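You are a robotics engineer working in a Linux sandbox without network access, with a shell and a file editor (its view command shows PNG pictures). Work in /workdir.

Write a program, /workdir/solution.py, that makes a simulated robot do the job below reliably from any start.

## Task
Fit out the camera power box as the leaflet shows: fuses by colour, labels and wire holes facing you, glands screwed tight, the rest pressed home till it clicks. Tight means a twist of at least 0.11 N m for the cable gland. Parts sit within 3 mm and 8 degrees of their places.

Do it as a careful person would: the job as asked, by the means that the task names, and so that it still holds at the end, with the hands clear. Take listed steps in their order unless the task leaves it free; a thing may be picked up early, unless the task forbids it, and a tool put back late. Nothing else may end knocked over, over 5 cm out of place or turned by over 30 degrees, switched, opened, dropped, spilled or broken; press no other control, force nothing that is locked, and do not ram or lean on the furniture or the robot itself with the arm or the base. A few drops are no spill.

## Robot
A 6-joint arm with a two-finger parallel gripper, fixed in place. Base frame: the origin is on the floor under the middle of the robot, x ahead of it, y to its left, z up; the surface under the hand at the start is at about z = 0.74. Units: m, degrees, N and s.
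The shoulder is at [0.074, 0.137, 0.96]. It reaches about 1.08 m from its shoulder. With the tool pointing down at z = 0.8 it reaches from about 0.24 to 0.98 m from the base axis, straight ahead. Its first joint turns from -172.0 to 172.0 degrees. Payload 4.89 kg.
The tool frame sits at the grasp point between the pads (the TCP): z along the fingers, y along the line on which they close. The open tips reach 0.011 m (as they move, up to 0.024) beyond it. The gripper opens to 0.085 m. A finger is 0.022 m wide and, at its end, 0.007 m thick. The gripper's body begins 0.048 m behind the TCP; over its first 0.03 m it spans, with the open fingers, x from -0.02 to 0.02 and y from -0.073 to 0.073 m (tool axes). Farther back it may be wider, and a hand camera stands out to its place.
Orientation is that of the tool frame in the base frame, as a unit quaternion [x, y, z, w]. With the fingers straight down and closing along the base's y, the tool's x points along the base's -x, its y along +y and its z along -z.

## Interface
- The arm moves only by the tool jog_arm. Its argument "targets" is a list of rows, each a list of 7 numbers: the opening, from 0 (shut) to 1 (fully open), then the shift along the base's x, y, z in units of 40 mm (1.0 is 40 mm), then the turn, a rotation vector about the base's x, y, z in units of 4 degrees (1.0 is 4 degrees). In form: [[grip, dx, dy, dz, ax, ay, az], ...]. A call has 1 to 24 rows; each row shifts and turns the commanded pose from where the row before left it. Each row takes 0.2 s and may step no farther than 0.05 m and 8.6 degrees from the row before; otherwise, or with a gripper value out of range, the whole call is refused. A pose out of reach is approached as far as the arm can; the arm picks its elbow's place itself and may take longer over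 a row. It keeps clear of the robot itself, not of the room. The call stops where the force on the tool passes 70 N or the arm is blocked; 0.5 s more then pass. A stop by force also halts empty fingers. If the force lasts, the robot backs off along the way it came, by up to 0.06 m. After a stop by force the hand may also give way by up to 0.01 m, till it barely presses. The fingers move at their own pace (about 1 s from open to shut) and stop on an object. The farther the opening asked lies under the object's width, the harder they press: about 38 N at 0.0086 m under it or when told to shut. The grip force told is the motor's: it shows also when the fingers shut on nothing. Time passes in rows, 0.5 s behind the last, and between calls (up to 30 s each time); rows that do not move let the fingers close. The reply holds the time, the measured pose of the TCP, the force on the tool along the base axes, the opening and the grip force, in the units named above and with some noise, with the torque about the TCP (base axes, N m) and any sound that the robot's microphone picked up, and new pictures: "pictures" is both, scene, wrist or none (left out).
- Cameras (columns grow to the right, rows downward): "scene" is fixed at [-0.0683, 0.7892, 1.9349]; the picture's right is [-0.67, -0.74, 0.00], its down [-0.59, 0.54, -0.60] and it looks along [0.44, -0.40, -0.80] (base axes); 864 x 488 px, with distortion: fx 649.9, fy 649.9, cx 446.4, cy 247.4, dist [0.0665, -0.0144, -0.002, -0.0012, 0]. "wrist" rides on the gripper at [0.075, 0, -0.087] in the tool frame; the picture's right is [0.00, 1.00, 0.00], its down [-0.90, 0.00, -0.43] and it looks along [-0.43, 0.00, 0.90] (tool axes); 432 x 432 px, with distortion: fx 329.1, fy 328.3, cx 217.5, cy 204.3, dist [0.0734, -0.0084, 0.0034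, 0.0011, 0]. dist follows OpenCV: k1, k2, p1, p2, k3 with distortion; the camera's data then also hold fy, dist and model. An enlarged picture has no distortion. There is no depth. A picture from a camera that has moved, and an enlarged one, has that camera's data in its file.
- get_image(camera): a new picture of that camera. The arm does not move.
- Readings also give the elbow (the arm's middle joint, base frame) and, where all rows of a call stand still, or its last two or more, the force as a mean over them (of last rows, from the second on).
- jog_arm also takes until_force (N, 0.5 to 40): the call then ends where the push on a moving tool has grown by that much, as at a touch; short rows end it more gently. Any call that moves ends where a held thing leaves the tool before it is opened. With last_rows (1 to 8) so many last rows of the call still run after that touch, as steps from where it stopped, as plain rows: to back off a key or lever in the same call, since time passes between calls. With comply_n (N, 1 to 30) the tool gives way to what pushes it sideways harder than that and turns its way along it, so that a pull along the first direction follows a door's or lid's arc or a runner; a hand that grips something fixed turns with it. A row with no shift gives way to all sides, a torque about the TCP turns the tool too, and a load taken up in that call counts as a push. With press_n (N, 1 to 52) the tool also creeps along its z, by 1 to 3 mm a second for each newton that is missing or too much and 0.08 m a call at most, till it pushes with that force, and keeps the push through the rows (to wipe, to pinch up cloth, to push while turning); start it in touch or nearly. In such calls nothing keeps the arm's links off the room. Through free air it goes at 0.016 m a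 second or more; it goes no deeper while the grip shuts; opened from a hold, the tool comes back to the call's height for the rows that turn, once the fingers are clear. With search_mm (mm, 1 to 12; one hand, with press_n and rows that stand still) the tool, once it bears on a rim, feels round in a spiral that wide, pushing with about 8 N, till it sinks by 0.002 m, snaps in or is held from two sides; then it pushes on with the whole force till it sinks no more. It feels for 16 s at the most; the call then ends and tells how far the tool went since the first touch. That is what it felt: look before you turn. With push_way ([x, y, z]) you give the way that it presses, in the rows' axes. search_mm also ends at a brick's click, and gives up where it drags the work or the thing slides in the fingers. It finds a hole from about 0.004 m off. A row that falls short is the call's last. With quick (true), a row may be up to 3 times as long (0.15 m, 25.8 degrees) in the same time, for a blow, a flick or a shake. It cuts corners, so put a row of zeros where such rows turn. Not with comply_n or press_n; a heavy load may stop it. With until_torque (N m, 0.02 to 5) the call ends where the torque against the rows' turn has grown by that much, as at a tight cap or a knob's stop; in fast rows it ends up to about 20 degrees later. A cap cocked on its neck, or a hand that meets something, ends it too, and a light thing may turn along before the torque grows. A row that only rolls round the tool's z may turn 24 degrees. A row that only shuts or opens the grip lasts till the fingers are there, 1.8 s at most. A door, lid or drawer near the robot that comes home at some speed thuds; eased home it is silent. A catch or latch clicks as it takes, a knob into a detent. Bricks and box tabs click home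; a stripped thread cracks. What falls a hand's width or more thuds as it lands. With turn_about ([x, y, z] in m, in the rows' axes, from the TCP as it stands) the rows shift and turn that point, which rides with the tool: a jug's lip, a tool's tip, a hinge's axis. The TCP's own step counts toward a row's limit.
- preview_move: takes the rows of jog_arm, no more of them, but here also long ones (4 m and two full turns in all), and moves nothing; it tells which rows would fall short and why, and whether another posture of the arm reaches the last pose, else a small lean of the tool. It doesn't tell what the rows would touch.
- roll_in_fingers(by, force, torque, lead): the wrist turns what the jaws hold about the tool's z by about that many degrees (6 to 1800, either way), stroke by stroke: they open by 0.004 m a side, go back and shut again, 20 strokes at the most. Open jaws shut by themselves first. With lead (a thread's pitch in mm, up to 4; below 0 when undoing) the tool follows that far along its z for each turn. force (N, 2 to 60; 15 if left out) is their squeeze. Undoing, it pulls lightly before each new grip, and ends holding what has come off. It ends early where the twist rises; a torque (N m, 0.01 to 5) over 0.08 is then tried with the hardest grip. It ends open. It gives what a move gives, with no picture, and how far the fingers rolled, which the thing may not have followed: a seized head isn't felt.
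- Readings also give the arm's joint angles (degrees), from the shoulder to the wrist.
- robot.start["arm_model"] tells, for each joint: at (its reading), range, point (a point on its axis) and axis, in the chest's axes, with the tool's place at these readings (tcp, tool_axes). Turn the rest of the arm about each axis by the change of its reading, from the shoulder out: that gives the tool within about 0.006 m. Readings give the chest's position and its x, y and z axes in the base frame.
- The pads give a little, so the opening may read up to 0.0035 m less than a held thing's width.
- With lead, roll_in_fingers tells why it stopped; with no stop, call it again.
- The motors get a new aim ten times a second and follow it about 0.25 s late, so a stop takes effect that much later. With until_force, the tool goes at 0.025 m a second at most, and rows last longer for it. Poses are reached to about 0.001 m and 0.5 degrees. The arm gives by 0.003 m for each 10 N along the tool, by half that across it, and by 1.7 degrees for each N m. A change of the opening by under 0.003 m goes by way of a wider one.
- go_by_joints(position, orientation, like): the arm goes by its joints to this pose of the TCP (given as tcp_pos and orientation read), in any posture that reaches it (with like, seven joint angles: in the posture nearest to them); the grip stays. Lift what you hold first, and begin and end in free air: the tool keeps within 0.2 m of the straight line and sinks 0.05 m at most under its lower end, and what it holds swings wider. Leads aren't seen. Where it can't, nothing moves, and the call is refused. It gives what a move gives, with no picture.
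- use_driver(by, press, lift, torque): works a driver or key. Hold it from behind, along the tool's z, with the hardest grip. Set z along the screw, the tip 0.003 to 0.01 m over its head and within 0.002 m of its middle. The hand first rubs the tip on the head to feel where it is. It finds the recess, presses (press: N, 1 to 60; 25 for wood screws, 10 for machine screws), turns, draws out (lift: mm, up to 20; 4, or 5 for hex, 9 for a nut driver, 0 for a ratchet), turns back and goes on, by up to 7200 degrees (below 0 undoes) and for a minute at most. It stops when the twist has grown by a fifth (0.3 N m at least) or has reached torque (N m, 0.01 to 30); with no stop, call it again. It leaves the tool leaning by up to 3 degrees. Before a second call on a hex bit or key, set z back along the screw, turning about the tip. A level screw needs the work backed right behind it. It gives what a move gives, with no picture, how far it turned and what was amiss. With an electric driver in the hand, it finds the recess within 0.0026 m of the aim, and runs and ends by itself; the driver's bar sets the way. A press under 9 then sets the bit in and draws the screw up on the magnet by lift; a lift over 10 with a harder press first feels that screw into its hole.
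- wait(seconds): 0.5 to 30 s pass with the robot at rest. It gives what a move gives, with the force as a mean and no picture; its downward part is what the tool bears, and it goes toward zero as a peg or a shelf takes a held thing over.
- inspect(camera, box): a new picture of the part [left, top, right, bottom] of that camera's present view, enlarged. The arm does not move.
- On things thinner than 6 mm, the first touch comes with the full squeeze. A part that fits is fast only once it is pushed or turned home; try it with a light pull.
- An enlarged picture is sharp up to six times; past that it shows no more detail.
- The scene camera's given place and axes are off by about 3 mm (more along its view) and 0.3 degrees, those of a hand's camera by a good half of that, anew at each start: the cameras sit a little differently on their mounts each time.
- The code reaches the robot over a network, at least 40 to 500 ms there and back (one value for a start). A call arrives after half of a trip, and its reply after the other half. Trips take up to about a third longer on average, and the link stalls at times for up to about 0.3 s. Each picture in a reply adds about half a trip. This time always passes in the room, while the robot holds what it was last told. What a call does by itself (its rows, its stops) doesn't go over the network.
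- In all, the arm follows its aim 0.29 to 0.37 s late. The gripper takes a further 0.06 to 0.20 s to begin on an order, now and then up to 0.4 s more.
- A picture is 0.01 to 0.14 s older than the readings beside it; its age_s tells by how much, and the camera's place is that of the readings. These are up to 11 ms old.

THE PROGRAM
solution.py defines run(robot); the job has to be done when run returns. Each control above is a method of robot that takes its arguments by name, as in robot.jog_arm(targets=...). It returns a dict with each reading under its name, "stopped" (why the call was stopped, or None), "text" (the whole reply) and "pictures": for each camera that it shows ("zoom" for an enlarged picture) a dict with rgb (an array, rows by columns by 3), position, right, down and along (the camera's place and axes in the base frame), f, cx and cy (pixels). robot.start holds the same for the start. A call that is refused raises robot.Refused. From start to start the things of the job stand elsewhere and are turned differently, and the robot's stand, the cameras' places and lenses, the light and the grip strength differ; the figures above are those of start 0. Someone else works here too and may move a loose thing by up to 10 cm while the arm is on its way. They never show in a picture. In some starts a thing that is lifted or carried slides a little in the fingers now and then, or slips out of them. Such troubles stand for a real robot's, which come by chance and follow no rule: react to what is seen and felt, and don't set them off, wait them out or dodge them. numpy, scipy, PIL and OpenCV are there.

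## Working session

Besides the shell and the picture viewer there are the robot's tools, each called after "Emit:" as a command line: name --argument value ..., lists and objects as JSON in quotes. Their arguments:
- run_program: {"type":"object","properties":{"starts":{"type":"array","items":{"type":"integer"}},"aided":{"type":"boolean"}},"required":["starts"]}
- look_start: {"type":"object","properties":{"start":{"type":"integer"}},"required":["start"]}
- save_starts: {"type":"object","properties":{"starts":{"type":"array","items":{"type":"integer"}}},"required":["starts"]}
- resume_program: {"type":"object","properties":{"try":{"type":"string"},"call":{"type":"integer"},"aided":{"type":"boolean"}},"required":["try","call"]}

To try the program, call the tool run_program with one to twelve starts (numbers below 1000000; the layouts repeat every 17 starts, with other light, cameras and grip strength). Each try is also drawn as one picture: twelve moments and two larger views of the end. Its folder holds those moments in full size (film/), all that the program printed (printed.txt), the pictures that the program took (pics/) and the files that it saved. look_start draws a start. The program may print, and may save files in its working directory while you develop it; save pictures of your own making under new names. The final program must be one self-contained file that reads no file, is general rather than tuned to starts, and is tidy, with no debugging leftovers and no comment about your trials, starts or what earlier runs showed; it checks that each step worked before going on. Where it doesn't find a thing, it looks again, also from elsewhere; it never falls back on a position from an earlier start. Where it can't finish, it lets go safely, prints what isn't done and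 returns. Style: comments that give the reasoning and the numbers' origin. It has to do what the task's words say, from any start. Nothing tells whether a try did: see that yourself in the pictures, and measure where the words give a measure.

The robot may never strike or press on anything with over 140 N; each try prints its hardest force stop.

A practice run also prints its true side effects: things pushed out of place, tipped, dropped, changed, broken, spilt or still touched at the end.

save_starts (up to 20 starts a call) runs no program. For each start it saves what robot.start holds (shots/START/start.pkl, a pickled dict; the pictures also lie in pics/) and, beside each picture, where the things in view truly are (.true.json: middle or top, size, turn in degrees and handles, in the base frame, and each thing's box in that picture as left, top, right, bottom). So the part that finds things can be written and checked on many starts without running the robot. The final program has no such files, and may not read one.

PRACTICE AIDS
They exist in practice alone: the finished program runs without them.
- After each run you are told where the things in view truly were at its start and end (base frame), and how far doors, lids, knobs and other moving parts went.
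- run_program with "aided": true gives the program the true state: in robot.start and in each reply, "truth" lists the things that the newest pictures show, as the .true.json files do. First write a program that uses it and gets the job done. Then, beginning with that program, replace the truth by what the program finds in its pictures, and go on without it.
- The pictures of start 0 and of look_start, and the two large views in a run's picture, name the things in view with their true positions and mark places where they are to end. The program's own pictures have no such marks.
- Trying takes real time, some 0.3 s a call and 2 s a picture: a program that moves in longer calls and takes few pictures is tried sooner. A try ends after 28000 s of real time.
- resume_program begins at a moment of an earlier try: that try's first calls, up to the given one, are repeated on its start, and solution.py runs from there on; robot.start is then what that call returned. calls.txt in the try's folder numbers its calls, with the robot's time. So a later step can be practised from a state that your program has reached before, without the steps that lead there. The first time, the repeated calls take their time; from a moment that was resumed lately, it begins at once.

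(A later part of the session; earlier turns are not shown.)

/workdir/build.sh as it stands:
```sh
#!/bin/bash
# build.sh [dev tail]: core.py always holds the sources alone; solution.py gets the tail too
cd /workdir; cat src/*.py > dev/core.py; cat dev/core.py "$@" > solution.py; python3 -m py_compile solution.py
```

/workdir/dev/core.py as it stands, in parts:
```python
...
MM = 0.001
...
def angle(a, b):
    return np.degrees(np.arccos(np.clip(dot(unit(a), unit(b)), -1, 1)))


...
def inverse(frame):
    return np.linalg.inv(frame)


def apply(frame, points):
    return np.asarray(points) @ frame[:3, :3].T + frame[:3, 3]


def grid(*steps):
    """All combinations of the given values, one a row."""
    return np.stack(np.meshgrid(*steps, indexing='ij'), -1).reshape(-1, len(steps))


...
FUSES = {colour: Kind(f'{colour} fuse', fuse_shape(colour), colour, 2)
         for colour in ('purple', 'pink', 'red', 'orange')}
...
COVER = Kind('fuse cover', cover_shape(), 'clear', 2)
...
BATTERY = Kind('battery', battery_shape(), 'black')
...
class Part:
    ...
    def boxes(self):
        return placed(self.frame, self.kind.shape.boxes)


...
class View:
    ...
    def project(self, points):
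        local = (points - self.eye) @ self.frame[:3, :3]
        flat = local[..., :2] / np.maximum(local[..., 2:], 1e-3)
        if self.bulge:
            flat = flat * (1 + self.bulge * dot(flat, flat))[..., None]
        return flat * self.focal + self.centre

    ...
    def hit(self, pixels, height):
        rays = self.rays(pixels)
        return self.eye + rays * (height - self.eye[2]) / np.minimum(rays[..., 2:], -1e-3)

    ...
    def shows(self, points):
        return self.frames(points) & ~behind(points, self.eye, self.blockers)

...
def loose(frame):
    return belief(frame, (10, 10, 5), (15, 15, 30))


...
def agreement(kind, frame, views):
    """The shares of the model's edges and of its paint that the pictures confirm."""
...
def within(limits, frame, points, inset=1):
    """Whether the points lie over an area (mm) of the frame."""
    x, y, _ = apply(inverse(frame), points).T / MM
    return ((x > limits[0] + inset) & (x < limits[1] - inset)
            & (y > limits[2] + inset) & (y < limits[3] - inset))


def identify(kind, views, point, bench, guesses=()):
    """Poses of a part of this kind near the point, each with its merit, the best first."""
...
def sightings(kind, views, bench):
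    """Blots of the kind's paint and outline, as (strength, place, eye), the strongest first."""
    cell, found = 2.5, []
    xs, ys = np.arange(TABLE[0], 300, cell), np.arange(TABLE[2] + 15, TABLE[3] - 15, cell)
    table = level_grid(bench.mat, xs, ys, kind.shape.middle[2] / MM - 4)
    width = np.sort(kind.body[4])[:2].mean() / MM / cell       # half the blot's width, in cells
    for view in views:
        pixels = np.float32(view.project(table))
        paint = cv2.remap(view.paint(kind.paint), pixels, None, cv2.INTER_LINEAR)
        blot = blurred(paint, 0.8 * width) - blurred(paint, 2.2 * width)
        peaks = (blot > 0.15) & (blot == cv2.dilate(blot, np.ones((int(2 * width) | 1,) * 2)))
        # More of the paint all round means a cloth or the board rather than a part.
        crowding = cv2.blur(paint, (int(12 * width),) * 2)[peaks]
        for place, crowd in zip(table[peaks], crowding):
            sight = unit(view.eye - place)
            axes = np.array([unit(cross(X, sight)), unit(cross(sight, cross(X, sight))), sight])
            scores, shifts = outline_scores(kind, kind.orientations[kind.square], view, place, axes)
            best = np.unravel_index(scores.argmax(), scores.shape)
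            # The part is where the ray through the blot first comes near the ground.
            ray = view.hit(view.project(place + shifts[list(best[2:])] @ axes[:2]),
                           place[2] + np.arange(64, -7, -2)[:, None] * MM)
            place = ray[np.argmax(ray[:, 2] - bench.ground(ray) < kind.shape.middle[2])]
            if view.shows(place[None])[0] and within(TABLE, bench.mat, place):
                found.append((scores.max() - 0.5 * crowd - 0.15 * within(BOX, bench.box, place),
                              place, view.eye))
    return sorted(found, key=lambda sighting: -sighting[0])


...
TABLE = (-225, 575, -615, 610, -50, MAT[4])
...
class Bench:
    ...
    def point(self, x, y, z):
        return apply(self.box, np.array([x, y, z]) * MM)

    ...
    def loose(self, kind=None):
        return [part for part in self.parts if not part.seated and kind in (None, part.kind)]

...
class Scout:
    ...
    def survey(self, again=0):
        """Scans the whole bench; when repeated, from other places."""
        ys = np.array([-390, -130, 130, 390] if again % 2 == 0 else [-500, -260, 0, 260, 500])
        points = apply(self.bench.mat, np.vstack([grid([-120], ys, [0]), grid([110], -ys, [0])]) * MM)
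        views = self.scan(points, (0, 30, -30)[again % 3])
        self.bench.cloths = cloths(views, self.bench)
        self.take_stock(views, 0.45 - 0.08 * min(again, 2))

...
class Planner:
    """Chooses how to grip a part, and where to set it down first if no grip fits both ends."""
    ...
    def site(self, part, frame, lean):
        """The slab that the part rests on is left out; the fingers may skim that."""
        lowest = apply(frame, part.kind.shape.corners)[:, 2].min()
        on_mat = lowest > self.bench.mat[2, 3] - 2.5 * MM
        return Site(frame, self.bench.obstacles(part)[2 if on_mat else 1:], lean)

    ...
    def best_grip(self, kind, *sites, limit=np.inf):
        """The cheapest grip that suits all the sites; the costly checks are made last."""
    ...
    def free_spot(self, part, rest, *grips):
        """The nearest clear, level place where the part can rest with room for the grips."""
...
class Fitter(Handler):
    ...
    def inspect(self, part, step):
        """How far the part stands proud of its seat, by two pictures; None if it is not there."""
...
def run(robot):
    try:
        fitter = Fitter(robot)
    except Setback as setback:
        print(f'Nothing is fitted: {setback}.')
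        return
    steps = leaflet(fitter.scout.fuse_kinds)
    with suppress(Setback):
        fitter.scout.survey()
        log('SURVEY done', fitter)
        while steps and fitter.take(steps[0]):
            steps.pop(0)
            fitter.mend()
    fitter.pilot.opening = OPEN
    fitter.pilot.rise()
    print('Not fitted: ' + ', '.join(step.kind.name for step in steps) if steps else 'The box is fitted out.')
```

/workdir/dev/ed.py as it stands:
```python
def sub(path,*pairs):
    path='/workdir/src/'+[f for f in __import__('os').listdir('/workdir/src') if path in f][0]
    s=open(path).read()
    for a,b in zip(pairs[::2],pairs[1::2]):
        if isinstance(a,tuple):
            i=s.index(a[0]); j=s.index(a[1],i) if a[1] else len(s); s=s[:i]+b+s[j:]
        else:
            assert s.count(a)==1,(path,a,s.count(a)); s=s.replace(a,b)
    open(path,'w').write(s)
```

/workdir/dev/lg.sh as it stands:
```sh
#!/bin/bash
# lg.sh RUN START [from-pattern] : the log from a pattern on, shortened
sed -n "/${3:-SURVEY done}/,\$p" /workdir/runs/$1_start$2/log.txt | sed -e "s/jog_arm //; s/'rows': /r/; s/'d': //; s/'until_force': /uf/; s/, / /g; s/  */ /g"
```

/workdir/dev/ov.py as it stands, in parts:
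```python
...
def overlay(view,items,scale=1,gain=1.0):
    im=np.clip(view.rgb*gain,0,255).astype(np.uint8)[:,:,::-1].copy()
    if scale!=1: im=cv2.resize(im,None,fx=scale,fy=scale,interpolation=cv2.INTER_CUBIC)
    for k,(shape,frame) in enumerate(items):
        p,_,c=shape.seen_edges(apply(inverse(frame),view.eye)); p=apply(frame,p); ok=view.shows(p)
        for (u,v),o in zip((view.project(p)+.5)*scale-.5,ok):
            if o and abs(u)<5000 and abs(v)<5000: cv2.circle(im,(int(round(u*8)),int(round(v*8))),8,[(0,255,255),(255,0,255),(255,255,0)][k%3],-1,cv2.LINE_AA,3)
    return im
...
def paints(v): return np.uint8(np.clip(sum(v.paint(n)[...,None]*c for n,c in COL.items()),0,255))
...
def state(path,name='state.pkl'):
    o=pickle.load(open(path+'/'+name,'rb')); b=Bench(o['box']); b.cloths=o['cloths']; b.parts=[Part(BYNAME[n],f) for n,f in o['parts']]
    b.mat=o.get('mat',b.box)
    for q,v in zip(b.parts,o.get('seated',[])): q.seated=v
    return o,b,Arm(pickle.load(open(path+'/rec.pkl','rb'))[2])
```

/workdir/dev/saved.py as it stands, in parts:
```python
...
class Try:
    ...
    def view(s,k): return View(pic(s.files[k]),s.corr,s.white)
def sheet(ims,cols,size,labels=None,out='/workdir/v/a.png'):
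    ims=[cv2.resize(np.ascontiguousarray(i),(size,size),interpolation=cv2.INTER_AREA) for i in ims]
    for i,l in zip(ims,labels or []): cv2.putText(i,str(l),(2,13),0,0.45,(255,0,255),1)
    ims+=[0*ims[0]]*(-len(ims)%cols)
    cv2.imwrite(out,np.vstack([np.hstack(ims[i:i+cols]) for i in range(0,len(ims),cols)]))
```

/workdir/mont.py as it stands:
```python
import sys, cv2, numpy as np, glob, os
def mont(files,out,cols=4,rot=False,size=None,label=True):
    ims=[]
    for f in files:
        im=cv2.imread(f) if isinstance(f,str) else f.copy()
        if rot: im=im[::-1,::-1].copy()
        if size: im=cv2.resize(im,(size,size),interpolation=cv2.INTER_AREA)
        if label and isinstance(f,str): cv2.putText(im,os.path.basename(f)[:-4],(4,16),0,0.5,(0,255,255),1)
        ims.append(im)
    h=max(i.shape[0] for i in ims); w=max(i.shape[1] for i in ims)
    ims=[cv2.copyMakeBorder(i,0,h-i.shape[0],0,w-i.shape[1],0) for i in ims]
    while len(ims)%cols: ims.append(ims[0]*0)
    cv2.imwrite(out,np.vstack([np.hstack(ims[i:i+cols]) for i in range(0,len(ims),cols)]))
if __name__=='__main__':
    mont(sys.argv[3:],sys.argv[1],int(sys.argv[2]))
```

View /workdir/v/a.png

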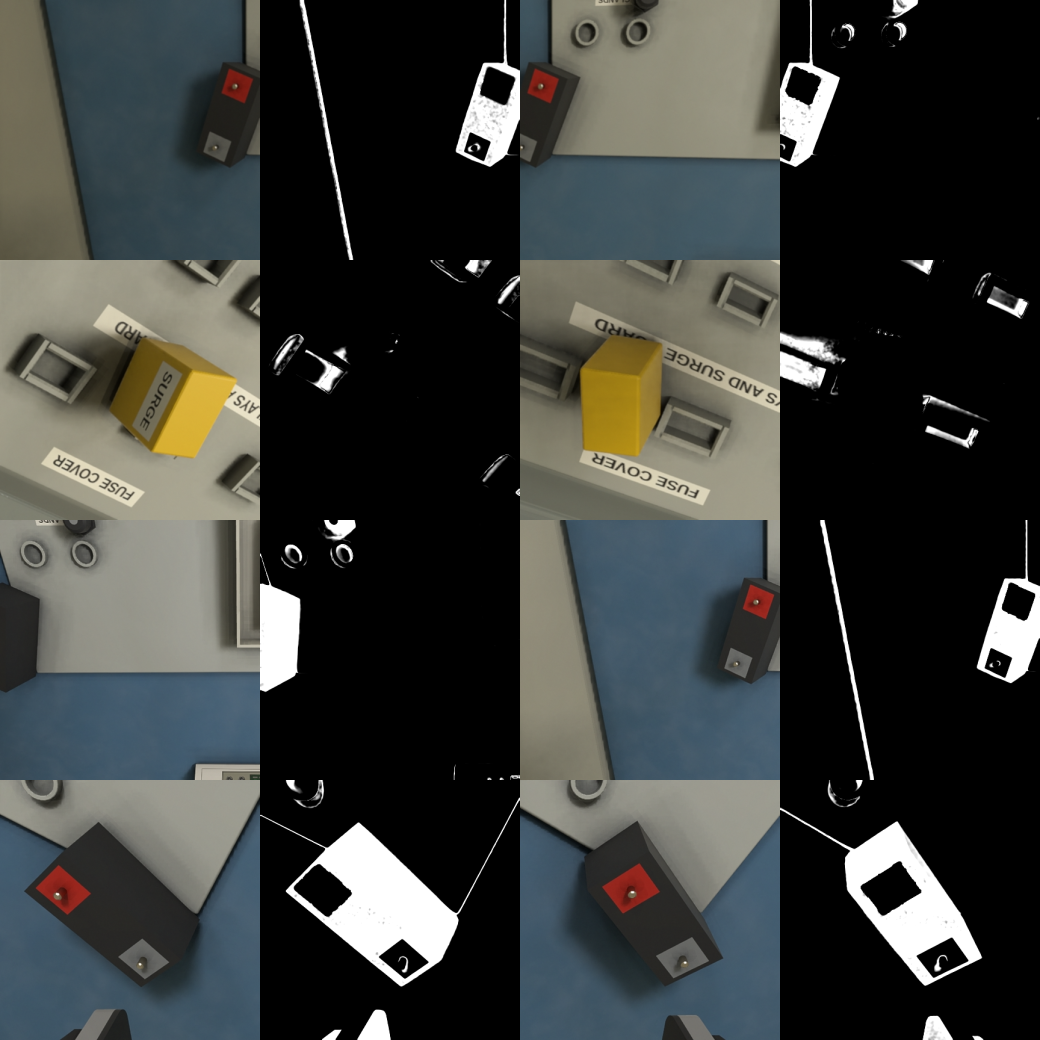

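```bash
cd /workdir/dev; export OMP_NUM_THREADS=1 OPENBLAS_NUM_THREADS=1; python3 - <<'E'
from saved import *
import core,inspect
src=inspect.getsource(core.sightings).replace("            if view.shows(place[None])[0] and","            print('   ',(apply(inverse(bench.box),place)/MM).round(),scores.max().round(2),crowd.round(2),view.shows(place[None]),view.project(place).round()) if scores.max()>0.35 else 0\n            if view.shows(place[None])[0] and").replace("        # More of the paint","        print(blot.max().round(2),end=' ')\n        # More")
exec(src,core.__dict__)
for run,s in (('017',23),('014',57),('016',7010),('013',40),('017',16),('017',19)):
    T=Try(run,s); views=[T.view(k) for k in range(T.k0+1,T.k0+17)]
    print('\n',s); core.sightings(BATTERY,views,T.bench)
E
```

```text
 23
0.18 0.21 0.18 0.3     [ 5. 41. 38.] 0.35 0.05 [ True] [281. 393.]
0.3 0.13 0.13 0.04 0.06 0.08 0.16     [-32.  66.  38.] 0.66 0.03 [False] [286. -41.]
    [-32.  69.  38.] 0.66 0.03 [False] [292. -41.]
0.1 0.46     [  92. -396.   22.] 0.67 0.05 [False] [ -9. 194.]
0.11 0.5     [  74. -333.   28.] 0.65 0.05 [False] [474. 163.]
0.48     [  87. -434.   20.] 0.58 0.05 [False] [-33. 183.]

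 57
0.18 0.22     [  1. -67.  32.] 0.4 0.02 [False] [499. 386.]
0.18 0.31     [ 5. 41. 38.] 0.36 0.06 [ True] [279. 397.]
0.3     [23. 93. 38.] 0.4 0.05 [ True] [344. 415.]
0.13 0.11 0.04 0.06 0.16 0.2     [-32.  67.  38.] 0.67 0.04 [False] [284. -37.]
0.09 0.49     [  95. -391.   20.] 0.67 0.06 [ True] [ 10. 201.]
0.13 0.52     [  71. -332.   28.] 0.67 0.05 [False] [478. 155.]
0.49     [  84. -433.   20.] 0.56 0.05 [False] [-30. 174.]

 7010
0.18 0.21 0.21 0.31     [ 5. 42. 38.] 0.36 0.06 [ True] [284. 396.]
0.3     [24. 84. 38.] 0.4 0.06 [ True] [333. 412.]
0.14 0.14 0.06 0.05 0.11 0.16     [-32.  66.  38.] 0.67 0.04 [False] [283. -41.]
0.1 0.48     [  90. -395.   20.] 0.67 0.06 [False] [ -3. 192.]
0.15 0.52     [  74. -332.   28.] 0.68 0.05 [False] [478. 163.]
0.49     [ 102. -422.   20.] 0.57 0.06 [False] [-12. 206.]

 40
0.19 0.18     [  2. -66.  32.] 0.37 0.01 [False] [497. 392.]
0.21 0.3     [-2. 45. 38.] 0.36 0.07 [ True] [283. 382.]
0.29     [25. 35. 38.] 0.4 0.06 [ True] [269. 417.]
0.14 0.13 0.05 0.07 0.19 0.19     [-32.  65.  38.] 0.65 0.04 [False] [289. -36.]
0.1 0.44     [  91. -397.   20.] 0.66 0.05 [False] [-13. 190.]
0.12 0.52     [  75. -332.   28.] 0.66 0.05 [False] [477. 165.]
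0.49     [  99. -419.   20.] 0.57 0.05 [False] [ -9. 202.]

 16
0.34     [ -87. -355.   28.] 0.66 0.03 [False] [446. 257.]
0.47     [ -87. -360.   28.] 0.59 0.06 [ True] [ 82. 257.]
    [  3. -61.  32.] 0.4 0.02 [False] [503. 384.]
0.41     [ -88. -427.   20.] 0.66 0.06 [False] [-37. 264.]
0.31     [29. 79. 38.] 0.37 0.05 [False] [329. 429.]
0.31     [-0. 52. 38.] 0.36 0.05 [ True] [286. 388.]
0.12 0.09 0.04 0.04 0.23 0.21     [-49.  86.  38.] 0.67 0.04 [False] [320. -76.]
0.12 0.22 0.11 0.19 0.19 
 19
0.23 0.48     [ -93. -307.   28.] 0.59 0.07 [ True] [158. 255.]
    [ -72. -317.   28.] 0.47 0.07 [ True] [142. 285.]
0.5     [ -92. -312.   28.] 0.7 0.07 [ True] [123. 252.]
    [ -67. -324.   28.] 0.52 0.07 [ True] [110. 290.]
0.31     [ 5. 41. 38.] 0.36 0.06 [ True] [279. 395.]
0.31     [-1. 53. 38.] 0.35 0.05 [ True] [288. 390.]
0.15 0.13 0.01 0.01 0.02 0.23     [-30.  68.  38.] 0.68 0.05 [False] [283. -31.]
    [-31.  66.  38.] 0.69 0.04 [False] [280. -33.]
0.11 0.24 0.13 0.23 0.2 
```

```bash
cd /workdir/dev; export OMP_NUM_THREADS=1 OPENBLAS_NUM_THREADS=1; python3 - <<'E'
from ed import sub
sub('37_',"""            if view.shows(place[None])[0] and within(TABLE, bench.mat, place):
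""","""            core = place + grid([-1, 1], [-1, 1], [0]) * kind.shape.radius / 4    # the frame may cut it
            if view.shows(core).any() and within(TABLE, bench.mat, place):
""")
sub('80_',"""        fitter.scout.survey()
""","""        for again in (0, 1):       # the hand cannot keep clear of a part that is not on record
            if any(map(fitter.scout.missing, fitter.scout.stock)):
                fitter.scout.survey(again)
""")
E
cd ..; ./build.sh; cd dev; grep "fuse" ../runs/017_start19/log.txt | head -20; echo; grep "measure.*fuse" ../runs/011_start19/log.txt | head -9;  python3 - <<'E'
from saved import *
ims=[]
T=Try('017',23); print([(round(float(a),2),(apply(inverse(T.box),p)/MM).round().tolist()) for a,p,e in sightings(BATTERY,[T.view(k) for k in range(T.k0+1,T.k0+17)],T.bench)][:3])
for run,s in (('017',19),('011',19),('013',36),('014',53)):
    T=Try(run,s); views=[T.view(k) for k in range(T.k0+1,T.k0+17)]
    print(s,[(round(float(a),2),(apply(inverse(T.box),p)/MM).round().tolist()) for a,p,e in sightings(FUSES['pink'],views,T.bench)][:6], apply(inverse(T.box),np.array([0.515, 0.466, 0.751])))
E
```

```text
measure fuse cover 2 0.83 0.83 [119.41 344.76  13.54] 0
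measure red fuse 2 0.89 0.11 [-77.72 159.05   2.84] 88
measure purple fuse 2 0.85 0.01 [-128.61  308.26    2.68] 91
measure purple fuse 4 0.86 0.09 [-128.52  308.42    2.78] 91
measure purple fuse 2 0.78 0.28 [-131.44  314.21    2.69] 89
measure orange fuse 2 0.85 0.11 [-115.21  366.31    2.81] 90
SURVEY done {'pink fuse': 1}

measure fuse cover 2 0.85 0.85 [119.33 344.82  13.54] 0
measure purple fuse 2 0.88 0.01 [-128.47  308.39    2.8 ] 91
measure purple fuse 4 0.88 0.12 [-128.49  308.47    2.9 ] 92
measure purple fuse 2 0.76 0.21 [-131.59  314.1     2.92] 89
measure pink fuse 4 0.84 0.08 [-139.39  337.2     2.69] 90
measure purple fuse 2 0.9 0.11 [-53.76 241.26   2.69] 89
measure red fuse 2 0.86 0.11 [-77.57 159.24   2.48] 90
measure orange fuse 2 0.85 0.06 [-115.24  366.54    2.61] 90
measure orange fuse 2 0.82 0.06 [-129.71  419.83   -5.46] 91
[(0.64, [92.0, -396.0, 22.0]), (0.18, [5.0, 41.0, 38.0]), (0.17, [-27.0, -326.0, 28.0])]
19 [(0.71, [-137.0, 331.0, 9.0]), (0.63, [-133.0, 333.0, 9.0]), (0.47, [-40.0, 2.0, 17.0]), (0.43, [-40.0, -2.0, 17.0])] [-0.14  0.34  0.  ]
19 [(0.71, [-137.0, 331.0, 9.0]), (0.65, [-131.0, 333.0, 9.0]), (0.49, [-40.0, -2.0, 17.0]), (0.46, [-40.0, 2.0, 17.0])] [-0.14  0.34  0.  ]
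36 [(0.61, [-140.0, 337.0, 9.0]), (0.42, [-131.0, 311.0, 9.0]), (0.29, [-33.0, -2.0, 17.0]), (0.17, [-36.0, -5.0, 17.0])] [-0.14  0.34  0.  ]
53 [(0.7, [-140.0, 337.0, 9.0]), (0.5, [-33.0, -2.0, 17.0]), (0.43, [-40.0, 1.0, 17.0])] [-0.14  0.34  0.  ]
```

```bash
cd /workdir/dev; export OMP_NUM_THREADS=1 OPENBLAS_NUM_THREADS=1; python3 - <<'E'
from ed import sub
sub('37_',"np.linalg.norm(apply(frame, shape.middle) - part.middle) < 4.5 * MM","np.linalg.norm(apply(frame, kind.body[0]) - part.boxes[0, 0]) < 4.5 * MM")
E
cd ..; ./build.sh; cd dev; python3 - <<'E'
from saved import *
T=Try('017',19); o,bench,arm=state(T.d); p=T.bench.point(-137,331,9); ims=[]
bench.parts=[q for q in bench.parts if np.linalg.norm(apply(inverse(bench.box),q.middle)/MM-[-131.4,314.2,2.7])>1]
ks=[k for k in range(T.k0+17,len(T.files)) if np.linalg.norm(T.view(k).project(p)-216)<30]; print(ks)
vs=[T.view(k) for k in ks[:2]]
for kind in (FUSES['pink'],FUSES['purple'],FUSES['red']):
    fits=identify(kind,vs,p,bench); print(kind.name,[(round(float(m),2),(apply(inverse(T.box)@f,kind.body[0])/MM).round().tolist(),agreement(kind,f,vs)) for m,f in fits[:3]])
    if kind.paint=='pink': ims+=[overlay(v,[(kind.shape,fits[0][1])]) for v in vs]+[paints(v) for v in vs]
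sheet(ims,4,280)
E
```

```text
[56, 57]
pink fuse [(0.85, [-139.0, 334.0, 3.0], array([0.75, 0.95])), (0.85, [-139.0, 334.0, 3.0], array([0.75, 0.95])), (0.85, [-139.0, 334.0, 3.0], array([0.74, 0.95]))]
purple fuse [(0.51, [-132.0, 313.0, 7.0], array([0.44, 0.89])), (0.5, [-133.0, 313.0, 7.0], array([0.45, 0.88])), (0.5, [-133.0, 313.0, 7.0], array([0.45, 0.88]))]
red fuse []
```

View /workdir/v/a.png

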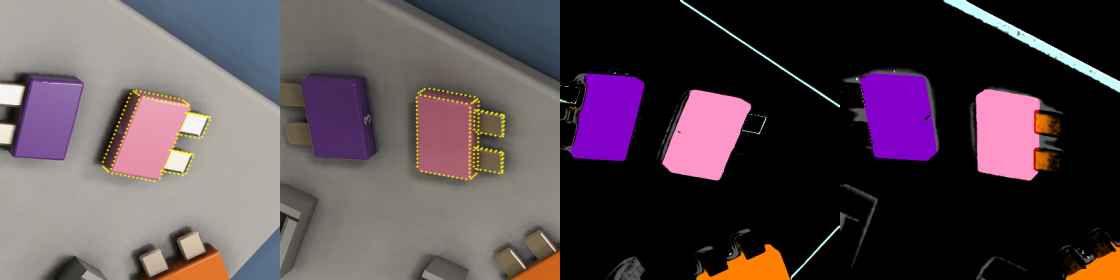

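```bash
cd /workdir/dev; export OMP_NUM_THREADS=1 OPENBLAS_NUM_THREADS=1; python3 - <<'E'
from saved import *
T=Try('017',19); o,bench,arm=state(T.d); p=T.bench.point(-137,331,9); ims=[]
bench.parts=[q for q in bench.parts if np.linalg.norm(apply(inverse(bench.box),q.middle)/MM-[-131.4,314.2,2.7])>1]
T.corr=o['corr']; print(T.white,o['white']); T.white=o['white']
for k in range(48,62): v=T.view(k); print(k,T.calls[k],(apply(inverse(T.box),v.hit([216,216],p[2]))/MM).round())
vs=[T.view(k) for k in (56,57)]; kind=FUSES['pink']; rng=np.random.default_rng(0)
for v in vs: v.blockers=np.vstack([q.boxes for q in bench.parts])
for i in range(10):
    q=p+rng.normal(0,1.5,3)*MM*(i>0)
    fits=identify(kind,vs,q,bench); print([(round(float(m),2),round(angle(f[:3,2],Z))) for m,f in fits[::3]])
E
grep -n -B6 "measure purple fuse 2 0.78" ../runs/017_start19/log.txt | cut -c1-150
```

```text
[140.39 137.76 131.44] [140.39 137.76 131.44]
48 90 [-196.  235.    9.]
49 92 [-189.  234.    9.]
50 94 [-76. 162.   9.]
51 96 [-75. 163.   9.]
52 98 [ -40. -411.    9.]
53 100 [ -51. -412.    9.]
54 102 [-194. -101.    9.]
55 104 [-199.  -92.    9.]
56 106 [-138.  330.    9.]
57 108 [-138.  331.    9.]
58 110 [-129.  313.    9.]
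59 112 [-133.  306.    9.]
60 114 [-40.  -3.   9.]
61 116 [-35.   4.   9.]
[(0.85, 91), (0.85, 91), (0.68, 116), (0.37, 16)]
[(0.85, 91), (0.85, 91), (0.67, 116), (0.36, 15)]
[(0.84, 88), (0.74, 105), (0.68, 64), (0.64, 116)]
[(0.85, 91), (0.85, 91), (0.67, 64), (0.35, 15)]
[(0.86, 92), (0.85, 91), (0.67, 111), (0.28, 97)]
[(0.84, 88), (0.74, 105), (0.69, 64), (0.66, 116)]
[(0.84, 88), (0.74, 105), (0.71, 60), (0.36, 13)]
[(0.85, 91), (0.85, 91), (0.74, 105), (0.36, 15)]
[(0.84, 88), (0.74, 105), (0.69, 64), (0.63, 115)]
[(0.84, 88), (0.74, 105), (0.7, 60), (0.66, 116)]
68-  #111 jog_arm t=161.6 {'rows': 8, 'd': [-110.0, -193.1, 0.9]} p=[465.2, 344.9, 881.8] F=[-0.62, -0.8, -0.03] w=85.0 g=0.1  
69-measure purple fuse 4 0.86 0.09 [-128.52  308.42    2.78] 91
70-  #113 jog_arm t=165.9 {'rows': 8, 'd': [198.4, -113.0, 15.1]} p=[663.7, 232.3, 897.6] F=[0.36, -0.42, 0.06] w=85.0 g=0.1  
71-  #115 jog_arm t=168.5 {'rows': 8, 'd': [-109.1, -193.6, 0.3]} p=[554.4, 38.3, 897.8] F=[-0.51, -0.55, -0.13] w=85.0 g=0.0  
72-  #117 jog_arm t=173.3 {'rows': 10, 'd': [-89.6, 304.9, -7.9]} p=[463.6, 343.1, 889.6] F=[-0.6, 0.49, -0.11] w=85.0 g=0.1  
73-  #119 jog_arm t=175.8 {'rows': 8, 'd': [110.6, 193.8, -0.5]} p=[575.3, 536.6, 889.2] F=[0.07, 0.66, 0.23] w=85.0 g=0.1  
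74:measure purple fuse 2 0.78 0.28 [-131.44  314.21    2.69] 89
```

```bash
cd /workdir; ./build.sh dev/devlog.py dev/tipover.py; cd dev; export OMP_NUM_THREADS=1; python3 - <<'E'
from ov import *
o,bench,arm=state('/workdir/runs/017_start16'); pl=Planner(arm,bench)
for kind,ups in ((BATTERY,[X,Y]),(COVER,[Y,X])):
    part=bench.loose(kind)[0]
    for up in ups:
        rest=pl.rest(kind,up); g=pl.best_grip(kind,rest,pl.site(part,part.frame,30)); nxt=pl.best_grip(kind,rest,pl.rest(kind,ups[1] if up is ups[0] else ups[0]))
        spot=pl.free_spot(part,rest,g,nxt); print(g.cost,g.hold[:3,2:].T,apply(inverse(bench.box),spot[:3,3])); part.frame=spot
E
```

```text
Traceback (most recent call last):
  File "<stdin>", line 7, in <module>
TypeError: 'NoneType' object is not subscriptable
```

Emit:
run_program --starts '[16,19,20,23]'

```text
start 16: the program ran to its end; ended at 477 s after 288 calls; force stops 0; side effects: none; picture: runs/018_start16/film.png
truly, at the start (base frame, m): standby battery middle [0.614, -0.14, 0.778], turned 176.0 degrees; purple blade fuse middle [0.565, 0.484, 0.751], turned 39.0 degrees; green terminal block middle [0.647, 0.696, 0.751], turned 132.0 degrees; orange blade fuse middle [0.64, 0.601, 0.751], turned -13.0 degrees; green terminal block middle [0.564, 0.391, 0.759], turned -20.0 degrees; red blade fuse middle [0.57, 0.436, 0.751], turned -26.0 degrees; green terminal block middle [0.828, 0.256, 0.759], turned 49.0 degrees; purple blade fuse middle [0.561, 0.532, 0.751], turned -62.0 degrees; green terminal block middle [0.519, 0.425, 0.751], turned -78.0 degrees; pink blade fuse middle [0.625, 0.548, 0.751], turned 53.0 degrees; green terminal block middle [0.564, 0.683, 0.751], turned 140.0 degrees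; plug-in relay middle [0.572, 0.607, 0.764], turned -38.0 degrees; plug-in relay middle [0.88, 0.22, 0.756], turned -61.0 degrees; surge guard middle [0.736, 0.631, 0.761], turned 169.0 degrees; fuse cover middle [0.8, 0.49, 0.762], turned -90.0 degrees; red terminal cap middle [0.763, -0.22, 0.747], turned 46.0 degrees
truly, at the end (base frame, m): standby battery middle [0.735, 0.148, 0.784], turned -90.0 degrees; purple blade fuse middle [0.565, 0.484, 0.751], turned 41.0 degrees; green terminal block middle [0.647, 0.696, 0.751], turned 132.0 degrees; orange blade fuse middle [0.64, 0.601, 0.751], turned -17.0 degrees; green terminal block middle [0.564, 0.391, 0.759], turned -20.0 degrees; red blade fuse middle [0.57, 0.436, 0.751], turned -32.0 degrees; green terminal block middle [0.828, 0.256, 0.759], turned 49.0 degrees; purple blade fuse middle [0.561, 0.532, 0.751], turned -70.0 degrees; green terminal block middle [0.519, 0.425, 0.751], turned -78.0 degrees; pink blade fuse middle [0.625, 0.548, 0.751], turned 57.0 degrees; green terminal block middle [0.564, 0.683, 0.751], turned 140.0 degrees; plug-in relay middle [0.572, 0.607, 0.764], turned -38.0 degrees; plug-in relay middle [0.88, 0.22, 0.756], turned -61.0 degrees; surge guard middle [0.736, 0.631, 0.761], turned 169.0 degrees; fuse cover middle [0.8, 0.49, 0.762], turned -90.0 degrees; red terminal cap middle [0.763, -0.22, 0.747], turned 46.0 degrees
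battery True
CRASH solution.py", line 1800, in pick
    pilot.opening = grip.width + play(part.kind)
                    ~~~~~~~~~~~^~~~~~~~~~~~~~~~~
TypeError: unsupported operand type(s) for +: 'NoneType' and 'float'

start 19: the program ran to its end; ended at 595 s after 342 calls; force stops 0; side effects: none; picture: runs/018_start19/film.png
truly, at the start (base frame, m): standby battery middle [0.562, -0.18, 0.778], turned 63.0 degrees; purple blade fuse middle [0.601, 0.37, 0.751], turned -165.0 degrees; green terminal block middle [0.644, 0.539, 0.747], turned 12.0 degrees; orange blade fuse middle [0.539, 0.495, 0.751], turned 58.0 degrees; green terminal block middle [0.508, 0.299, 0.759], turned 172.0 degrees; red blade fuse middle [0.577, 0.288, 0.751], turned 31.0 degrees; green terminal block middle [0.564, 0.544, 0.751], turned 120.0 degrees; purple blade fuse middle [0.526, 0.437, 0.751], turned 112.0 degrees; green terminal block middle [0.462, 0.37, 0.751], turned -143.0 degrees; pink blade fuse middle [0.515, 0.466, 0.751], turned -66.0 degrees; green terminal block middle [0.615, 0.416, 0.759], turned 2.0 degrees; plug-in relay middle [0.512, 0.362, 0.764], turned -128.0 degrees; plug-in relay middle [0.519, 0.116, 0.764], turned -93.0 degrees; surge guard middle [0.639, 0.574, 0.761], turned -81.0 degrees; fuse cover middle [0.774, 0.474, 0.762], turned -168.0 degrees; cable gland middle [0.646, -0.147, 0.764], turned 95.0 degrees
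truly, at the end (base frame, m): standby battery middle [0.685, 0.048, 0.784], turned -90.0 degrees; purple blade fuse middle [0.601, 0.37, 0.751], turned -165.0 degrees; green terminal block middle [0.644, 0.539, 0.747], turned 12.0 degrees; orange blade fuse middle [0.539, 0.495, 0.751], turned 64.0 degrees; green terminal block middle [0.508, 0.299, 0.759], turned 172.0 degrees; red blade fuse middle [0.577, 0.288, 0.751], turned 33.0 degrees; green terminal block middle [0.564, 0.544, 0.751], turned 120.0 degrees; purple blade fuse middle [0.526, 0.437, 0.751], turned 119.0 degrees; green terminal block middle [0.462, 0.37, 0.751], turned -143.0 degrees; pink blade fuse middle [0.515, 0.466, 0.751], turned -73.0 degrees; green terminal block middle [0.615, 0.416, 0.759], turned 2.0 degrees; plug-in relay middle [0.512, 0.362, 0.764], turned -128.0 degrees; plug-in relay middle [0.519, 0.116, 0.764], turned -93.0 degrees; surge guard middle [0.639, 0.574, 0.761], turned -81.0 degrees; fuse cover middle [0.567, -0.371, 0.755], turned 30.0 degrees; red terminal cap middle [0.609, -0.278, 0.747], turned 17.0 degrees
battery True

start 20: the program ran to its end; ended at 215 s after 134 calls; force stops 0; side effects: psu battery is still touched; picture: runs/018_start20/film.png
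truly, at the start (base frame, m): standby battery middle [0.591, -0.02, 0.778], turned -156.0 degrees; purple blade fuse middle [0.569, 0.442, 0.759], turned 134.0 degrees; green terminal block middle [0.625, 0.347, 0.759], turned -90.0 degrees; orange blade fuse middle [0.582, 0.555, 0.751], turned -99.0 degrees; green terminal block middle [0.458, 0.303, 0.751], turned -168.0 degrees; red blade fuse middle [0.469, 0.426, 0.743], turned 105.0 degrees; green terminal block middle [0.584, 0.367, 0.759], turned -54.0 degrees; purple blade fuse middle [0.468, 0.597, 0.743], turned 14.0 degrees; green terminal block middle [0.594, 0.508, 0.759], turned -128.0 degrees; pink blade fuse middle [0.52, 0.448, 0.751], turned -121.0 degrees; green terminal block middle [0.526, 0.351, 0.759], turned -1.0 degrees; plug-in relay middle [0.464, 0.507, 0.756], turned 159.0 degrees; plug-in relay middle [0.647, 0.644, 0.75], turned -106.0 degrees; surge guard middle [0.626, 0.591, 0.75], turned -161.0 degrees; fuse cover middle [0.75, 0.44, 0.762], turned -90.0 degrees; red terminal cap middle [0.543, -0.118, 0.755], turned -15.0 degrees
truly, at the end (base frame, m): standby battery middle [0.591, -0.02, 0.904], turned -156.0 degrees; purple blade fuse middle [0.569, 0.442, 0.758], turned 133.0 degrees; green terminal block middle [0.625, 0.347, 0.759], turned -90.0 degrees; orange blade fuse middle [0.582, 0.555, 0.751], turned -102.0 degrees; green terminal block middle [0.458, 0.303, 0.751], turned -168.0 degrees; red blade fuse middle [0.469, 0.426, 0.743], turned 105.0 degrees; green terminal block middle [0.584, 0.367, 0.759], turned -54.0 degrees; purple blade fuse middle [0.468, 0.597, 0.743], turned 14.0 degrees; green terminal block middle [0.594, 0.508, 0.759], turned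 -129.0 degrees; pink blade fuse middle [0.52, 0.448, 0.751], turned -123.0 degrees; green terminal block middle [0.526, 0.351, 0.759], turned -1.0 degrees; plug-in relay middle [0.464, 0.507, 0.756], turned 159.0 degrees; plug-in relay middle [0.647, 0.644, 0.75], turned -106.0 degrees; surge guard middle [0.626, 0.591, 0.75], turned -161.0 degrees; fuse cover middle [0.75, 0.44, 0.762], turned -90.0 degrees; red terminal cap middle [0.543, -0.118, 0.755], turned -16.0 degrees
CRASH ld)))
                             ~~~~~~^~~~~~~~~~~~~~~~~~~~
ValueError: matmul: Input operand 0 does not have enough dimensions (has 0, gufunc core with signature (n?,k),(k,m?)->(n?,m?) requires 1)

start 23: the program ran to its end; ended at 215 s after 143 calls; force stops 0; side effects: psu battery is still touched; picture: runs/018_start23/film.png
truly, at the start (base frame, m): standby battery middle [0.845, -0.059, 0.777], turned 69.0 degrees; purple blade fuse middle [0.661, 0.544, 0.751], turned 117.0 degrees; green terminal block middle [0.56, 0.438, 0.751], turned 28.0 degrees; orange blade fuse middle [0.683, 0.672, 0.751], turned -99.0 degrees; green terminal block middle [0.557, 0.563, 0.751], turned 139.0 degrees; red blade fuse middle [0.603, 0.474, 0.751], turned 52.0 degrees; green terminal block middle [0.631, 0.382, 0.759], turned -116.0 degrees; purple blade fuse middle [0.627, 0.672, 0.751], turned -96.0 degrees; green terminal block middle [0.628, 0.509, 0.759], turned 165.0 degrees; pink blade fuse middle [0.581, 0.643, 0.743], turned 51.0 degrees; green terminal block middle [0.616, 0.645, 0.759], turned 83.0 degrees; plug-in relay middle [0.779, 0.784, 0.756], turned 3.0 degrees; plug-in relay middle [0.574, 0.748, 0.756], turned 90.0 degrees; surge guard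 middle [0.77, 0.571, 0.769], turned 17.0 degrees; fuse cover middle [0.85, 0.59, 0.762], turned -90.0 degrees; red terminal cap middle [0.571, 0.248, 0.747], turned 22.0 degrees
truly, at the end (base frame, m): standby battery middle [0.836, -0.082, 0.911], turned 69.0 degrees; purple blade fuse middle [0.661, 0.544, 0.751], turned 115.0 degrees; green terminal block middle [0.56, 0.438, 0.751], turned 28.0 degrees; orange blade fuse middle [0.683, 0.672, 0.751], turned -95.0 degrees; green terminal block middle [0.557, 0.563, 0.751], turned 139.0 degrees; red blade fuse middle [0.603, 0.474, 0.751], turned 49.0 degrees; green terminal block middle [0.631, 0.382, 0.759], turned -116.0 degrees; purple blade fuse middle [0.627, 0.672, 0.751], turned -92.0 degrees; green terminal block middle [0.628, 0.509, 0.759], turned 165.0 degrees; pink blade fuse middle [0.581, 0.643, 0.743], turned 51.0 degrees; green terminal block middle [0.616, 0.645, 0.759], turned 83.0 degrees; plug-in relay middle [0.779, 0.784, 0.756], turned 3.0 degrees; plug-in relay middle [0.574, 0.748, 0.756], turned 90.0 degrees; surge guard middle [0.77, 0.571, 0.769], turned 17.0 degrees; fuse cover middle [0.85, 0.59, 0.762], turned -90.0 degrees; red terminal cap middle [0.571, 0.248, 0.747], turned 22.0 degrees
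CRASH ld)))
                             ~~~~~~^~~~~~~~~~~~~~~~~~~~
ValueError: matmul: Input operand 0 does not have enough dimensions (has 0, gufunc core with signature (n?,k),(k,m?)->(n?,m?) requires 1)
```

```bash
cd /workdir/dev; export OMP_NUM_THREADS=1; ./lg.sh 018 19 | grep -v "^ #" | cut -c1-130; python3 - <<'E'
from saved import *
T=Try('018',19); n=len(T.files)
ks=[k for k in range(T.k0+17,60) if np.linalg.norm(T.view(k).project(np.array([0.774, 0.474, 0.762]))-216)<60][:2]
sheet([np.uint8(T.view(k).rgb[:,:,::-1]) for k in ks+list(range(n-4,n))+[n-5,n-6,n-7]],3,400)
E
```

```text
SURVEY done {}
LAY battery [1. 0. 0.] 8.1 #136
recheck battery #138 d [-0.65 -0.12 0.13] r [ 0.13 -0.02 -0.02] [0.96 0.99]
recheck battery #141 d [ 0.03 0.22 -0.36] r [-0.12 0.11 0.06] [0.89 0.91]
recheck battery #144 d [-0.02 0.02 -0.05] r [ 0.08 -0.01 -0.04] [0.89 0.94]
hold battery #146 d [-0.09 0.02 0.19] r [ 0.05 0.13 -0.18] [0.88]
hold battery #150 d [0. 0. 0.] r [0. 0. 0.] [0.86]
hold battery #153 d [0. 0. 0.] r [0. 0. 0.] [0.87]
measure battery 2 0.91 0.0 [-109.59 500.15 40.27] 90
measure battery 4 0.76 0.0 [-109.62 500.07 40.3 ] 90
measure battery 6 0.77 0.0 [-109.7 500.07 40.48] 90
LAY battery [0. 1. 0.] 12.4 #168
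recheck battery #170 d [0.32 0.65 0.75] r [ 0.1 0.29 -0.25] [0.97 0.91]
recheck battery #173 d [-0.06 -0.14 -0.22] r [ 0.01 -0.37 0.09] [0.94 0.87]
recheck battery #176 d [ 0.1 -0.06 -0. ] r [ 0.05 0.08 -0.02] [0.91 0.83]
hold battery #178 d [-0.01 0.47 -0.02] r [-0.37 -0.34 0.08] [0.92]
hold battery #181 d [0. 0. 0.] r [0. 0. 0.] [0.84]
hold battery #184 d [0. 0. 0.] r [0. 0. 0.] [0.91]
measure battery 2 0.72 0.01 [-110.22 500.13 13.52] 90
measure battery 4 0.66 0.01 [-109.87 500.1 13.21] 89
measure battery 6 0.74 0.02 [-109.62 500.13 13.3 ] 90
MOVE battery False 24.0 25.0 65.0 [ 4.69 28.98 26. ] #200
recheck battery #202 d [0.04 0.17 0.11] r [ 0.1 -0.1 -0.04] [0.97 0.9 ]
recheck battery #207 d [-0.06 0.08 0.17] r [-0.1 -0.07 0.07] [0.95 0.88]
recheck battery #209 d [-0.09 0.03 0.07] r [-0.04 0.02 0.02] [0.94 0.9 ]
hold battery #211 d [-0.1 0.27 -0.16] r [ 0.03 0.06 -0.31] [0.91]
hold battery #214 d [0. 0. 0.] r [0. 0. 0.] [0.89]
hold battery #217 d [0. 0. 0.] r [0. 0. 0.] [0.83]
measure battery 2 0.71 0.01 [-110.65 499.86 40.34] 90
measure battery 4 0.77 0.01 [-110.75 499.88 40.52] 90
measure battery 6 0.81 0.0 [-110.77 499.95 40.53] 90
MOVE battery False 11.1 60.0 30.0 [ 7.59 -0. 63.14] #232
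recheck battery #234 d [0.25 0.37 0.34] r [ 0.05 0.06 -0.08] [0.9 0.26]
recheck battery #236 d [ 0.11 -0.02 0.03] r [ 0.02 0.03 -0.01] [0.89 0.3 ]
recheck battery #238 d [ 0.06 -0.05 -0. ] r [0.01 0.01 0.01] [0.86 0.63]
hold battery #240 d [-0.07 -0.03 0.03] r [ 0.06 -0.15 -0.46] [0.85]
hold battery #244 d [0. 0. 0.] r [0. 0. 0.] [0.86]
hold battery #247 d [0. 0. 0.] r [0. 0. 0.] [0.87]
measure battery 2 0.87 0.08 [-110.14 500.53 21.91] 0
MOVE battery True 2.1 0.0 0.0 [ 0. 0. 42.92] #254
recheck battery #257 d [0.47 0.35 0.15] r [ 0.1 0.02 -0.02] [0.93 0.64]
recheck battery #259 d [-0.1 -0.06 0.02] r [ 0.04 -0.1 0.02] [0.93 0.83]
recheck battery #261 d [-0.04 0.01 -0.05] r [-0.02 0.11 0.01] [0.89 0.88]
hold battery #263 d [-0.25 0.07 -0.13] r [ 0.14 -0.24 -0.08] [0.89]
hold battery #267 d [0. 0. 0.] r [0. 0. 0.] [0.95]
hold battery #269 d [0. 0. 0.] r [0. 0. 0.] [0.94]
hold battery #271 d [0. 0. 0.] r [0. 0. 0.] [0.92]
AT [ 0.25 0.01 21.71]
AT [-0.5 -0.5 0.36] 
AT [-0.5 -0.5 0.36] 
PRESSED 2 [-0.2 -0.48 0.16] 
box 0.3 [-0.14 0.03 -0. ] -0.02
seated battery #279 d [ 0.26 -0.28 0.1 ] r [-0.13 0.02 -0.08] [0.92 0.96]
SEATED battery -81.2 [-0.27 -0.21 -0.1 ] [0.13 0.02 0.05] 0.92 0.96 0.105
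PROUD battery -0.1 False 
LAY fuse cover [0. 1. 0.] 10.0 #279
recheck fuse cover #281 d [-0.65 -0.05 0.59] r [ 0.03 -0.12 0.05] [0.96 0.97]
recheck fuse cover #289 d [ 0.26 -0.14 0.05] r [ 0.45 -0.41 -0.13] [0.92 0.9 ]
recheck fuse cover #291 d [-0.07 0.06 -0.01] r [-0.03 -0.22 -0.02] [0.93 0.91]
hold fuse cover #293 d [-0.22 0.18 0.09] r [-0.74 -0.62 0.05] [0.93]
hold fuse cover #297 d [0. 0. 0.] r [0. 0. 0.] [0.98]
hold fuse cover #300 d [0. 0. 0.] r [0. 0. 0.] [0.92]
LAY fuse cover [1. 0. 0.] 14.0 #311
recheck fuse cover #313 d [ 0.31 1.1 -0.25] r [-0.17 -0.77 -0.52] [0.95 0. ]
recheck fuse cover #319 d [-0.02 -0.14 0.07] r [ 0.09 -0.1 0.11] [0.85 0. ]
recheck fuse cover #322 d [-0.12 -0.24 0.37] r [-0.11 0.14 -0.05] [0.92 0. ]
hold fuse cover #324 d [ 0.5 0.13 -0.28] r [-0.2 -0.18 -0.71] [0.91]
hold fuse cover #328 d [0. 0. 0.] r [0. 0. 0.] [0.9]
hold fuse cover #331 d [0. 0. 0.] r [0. 0. 0.] [0.91]
END cpu 33
```

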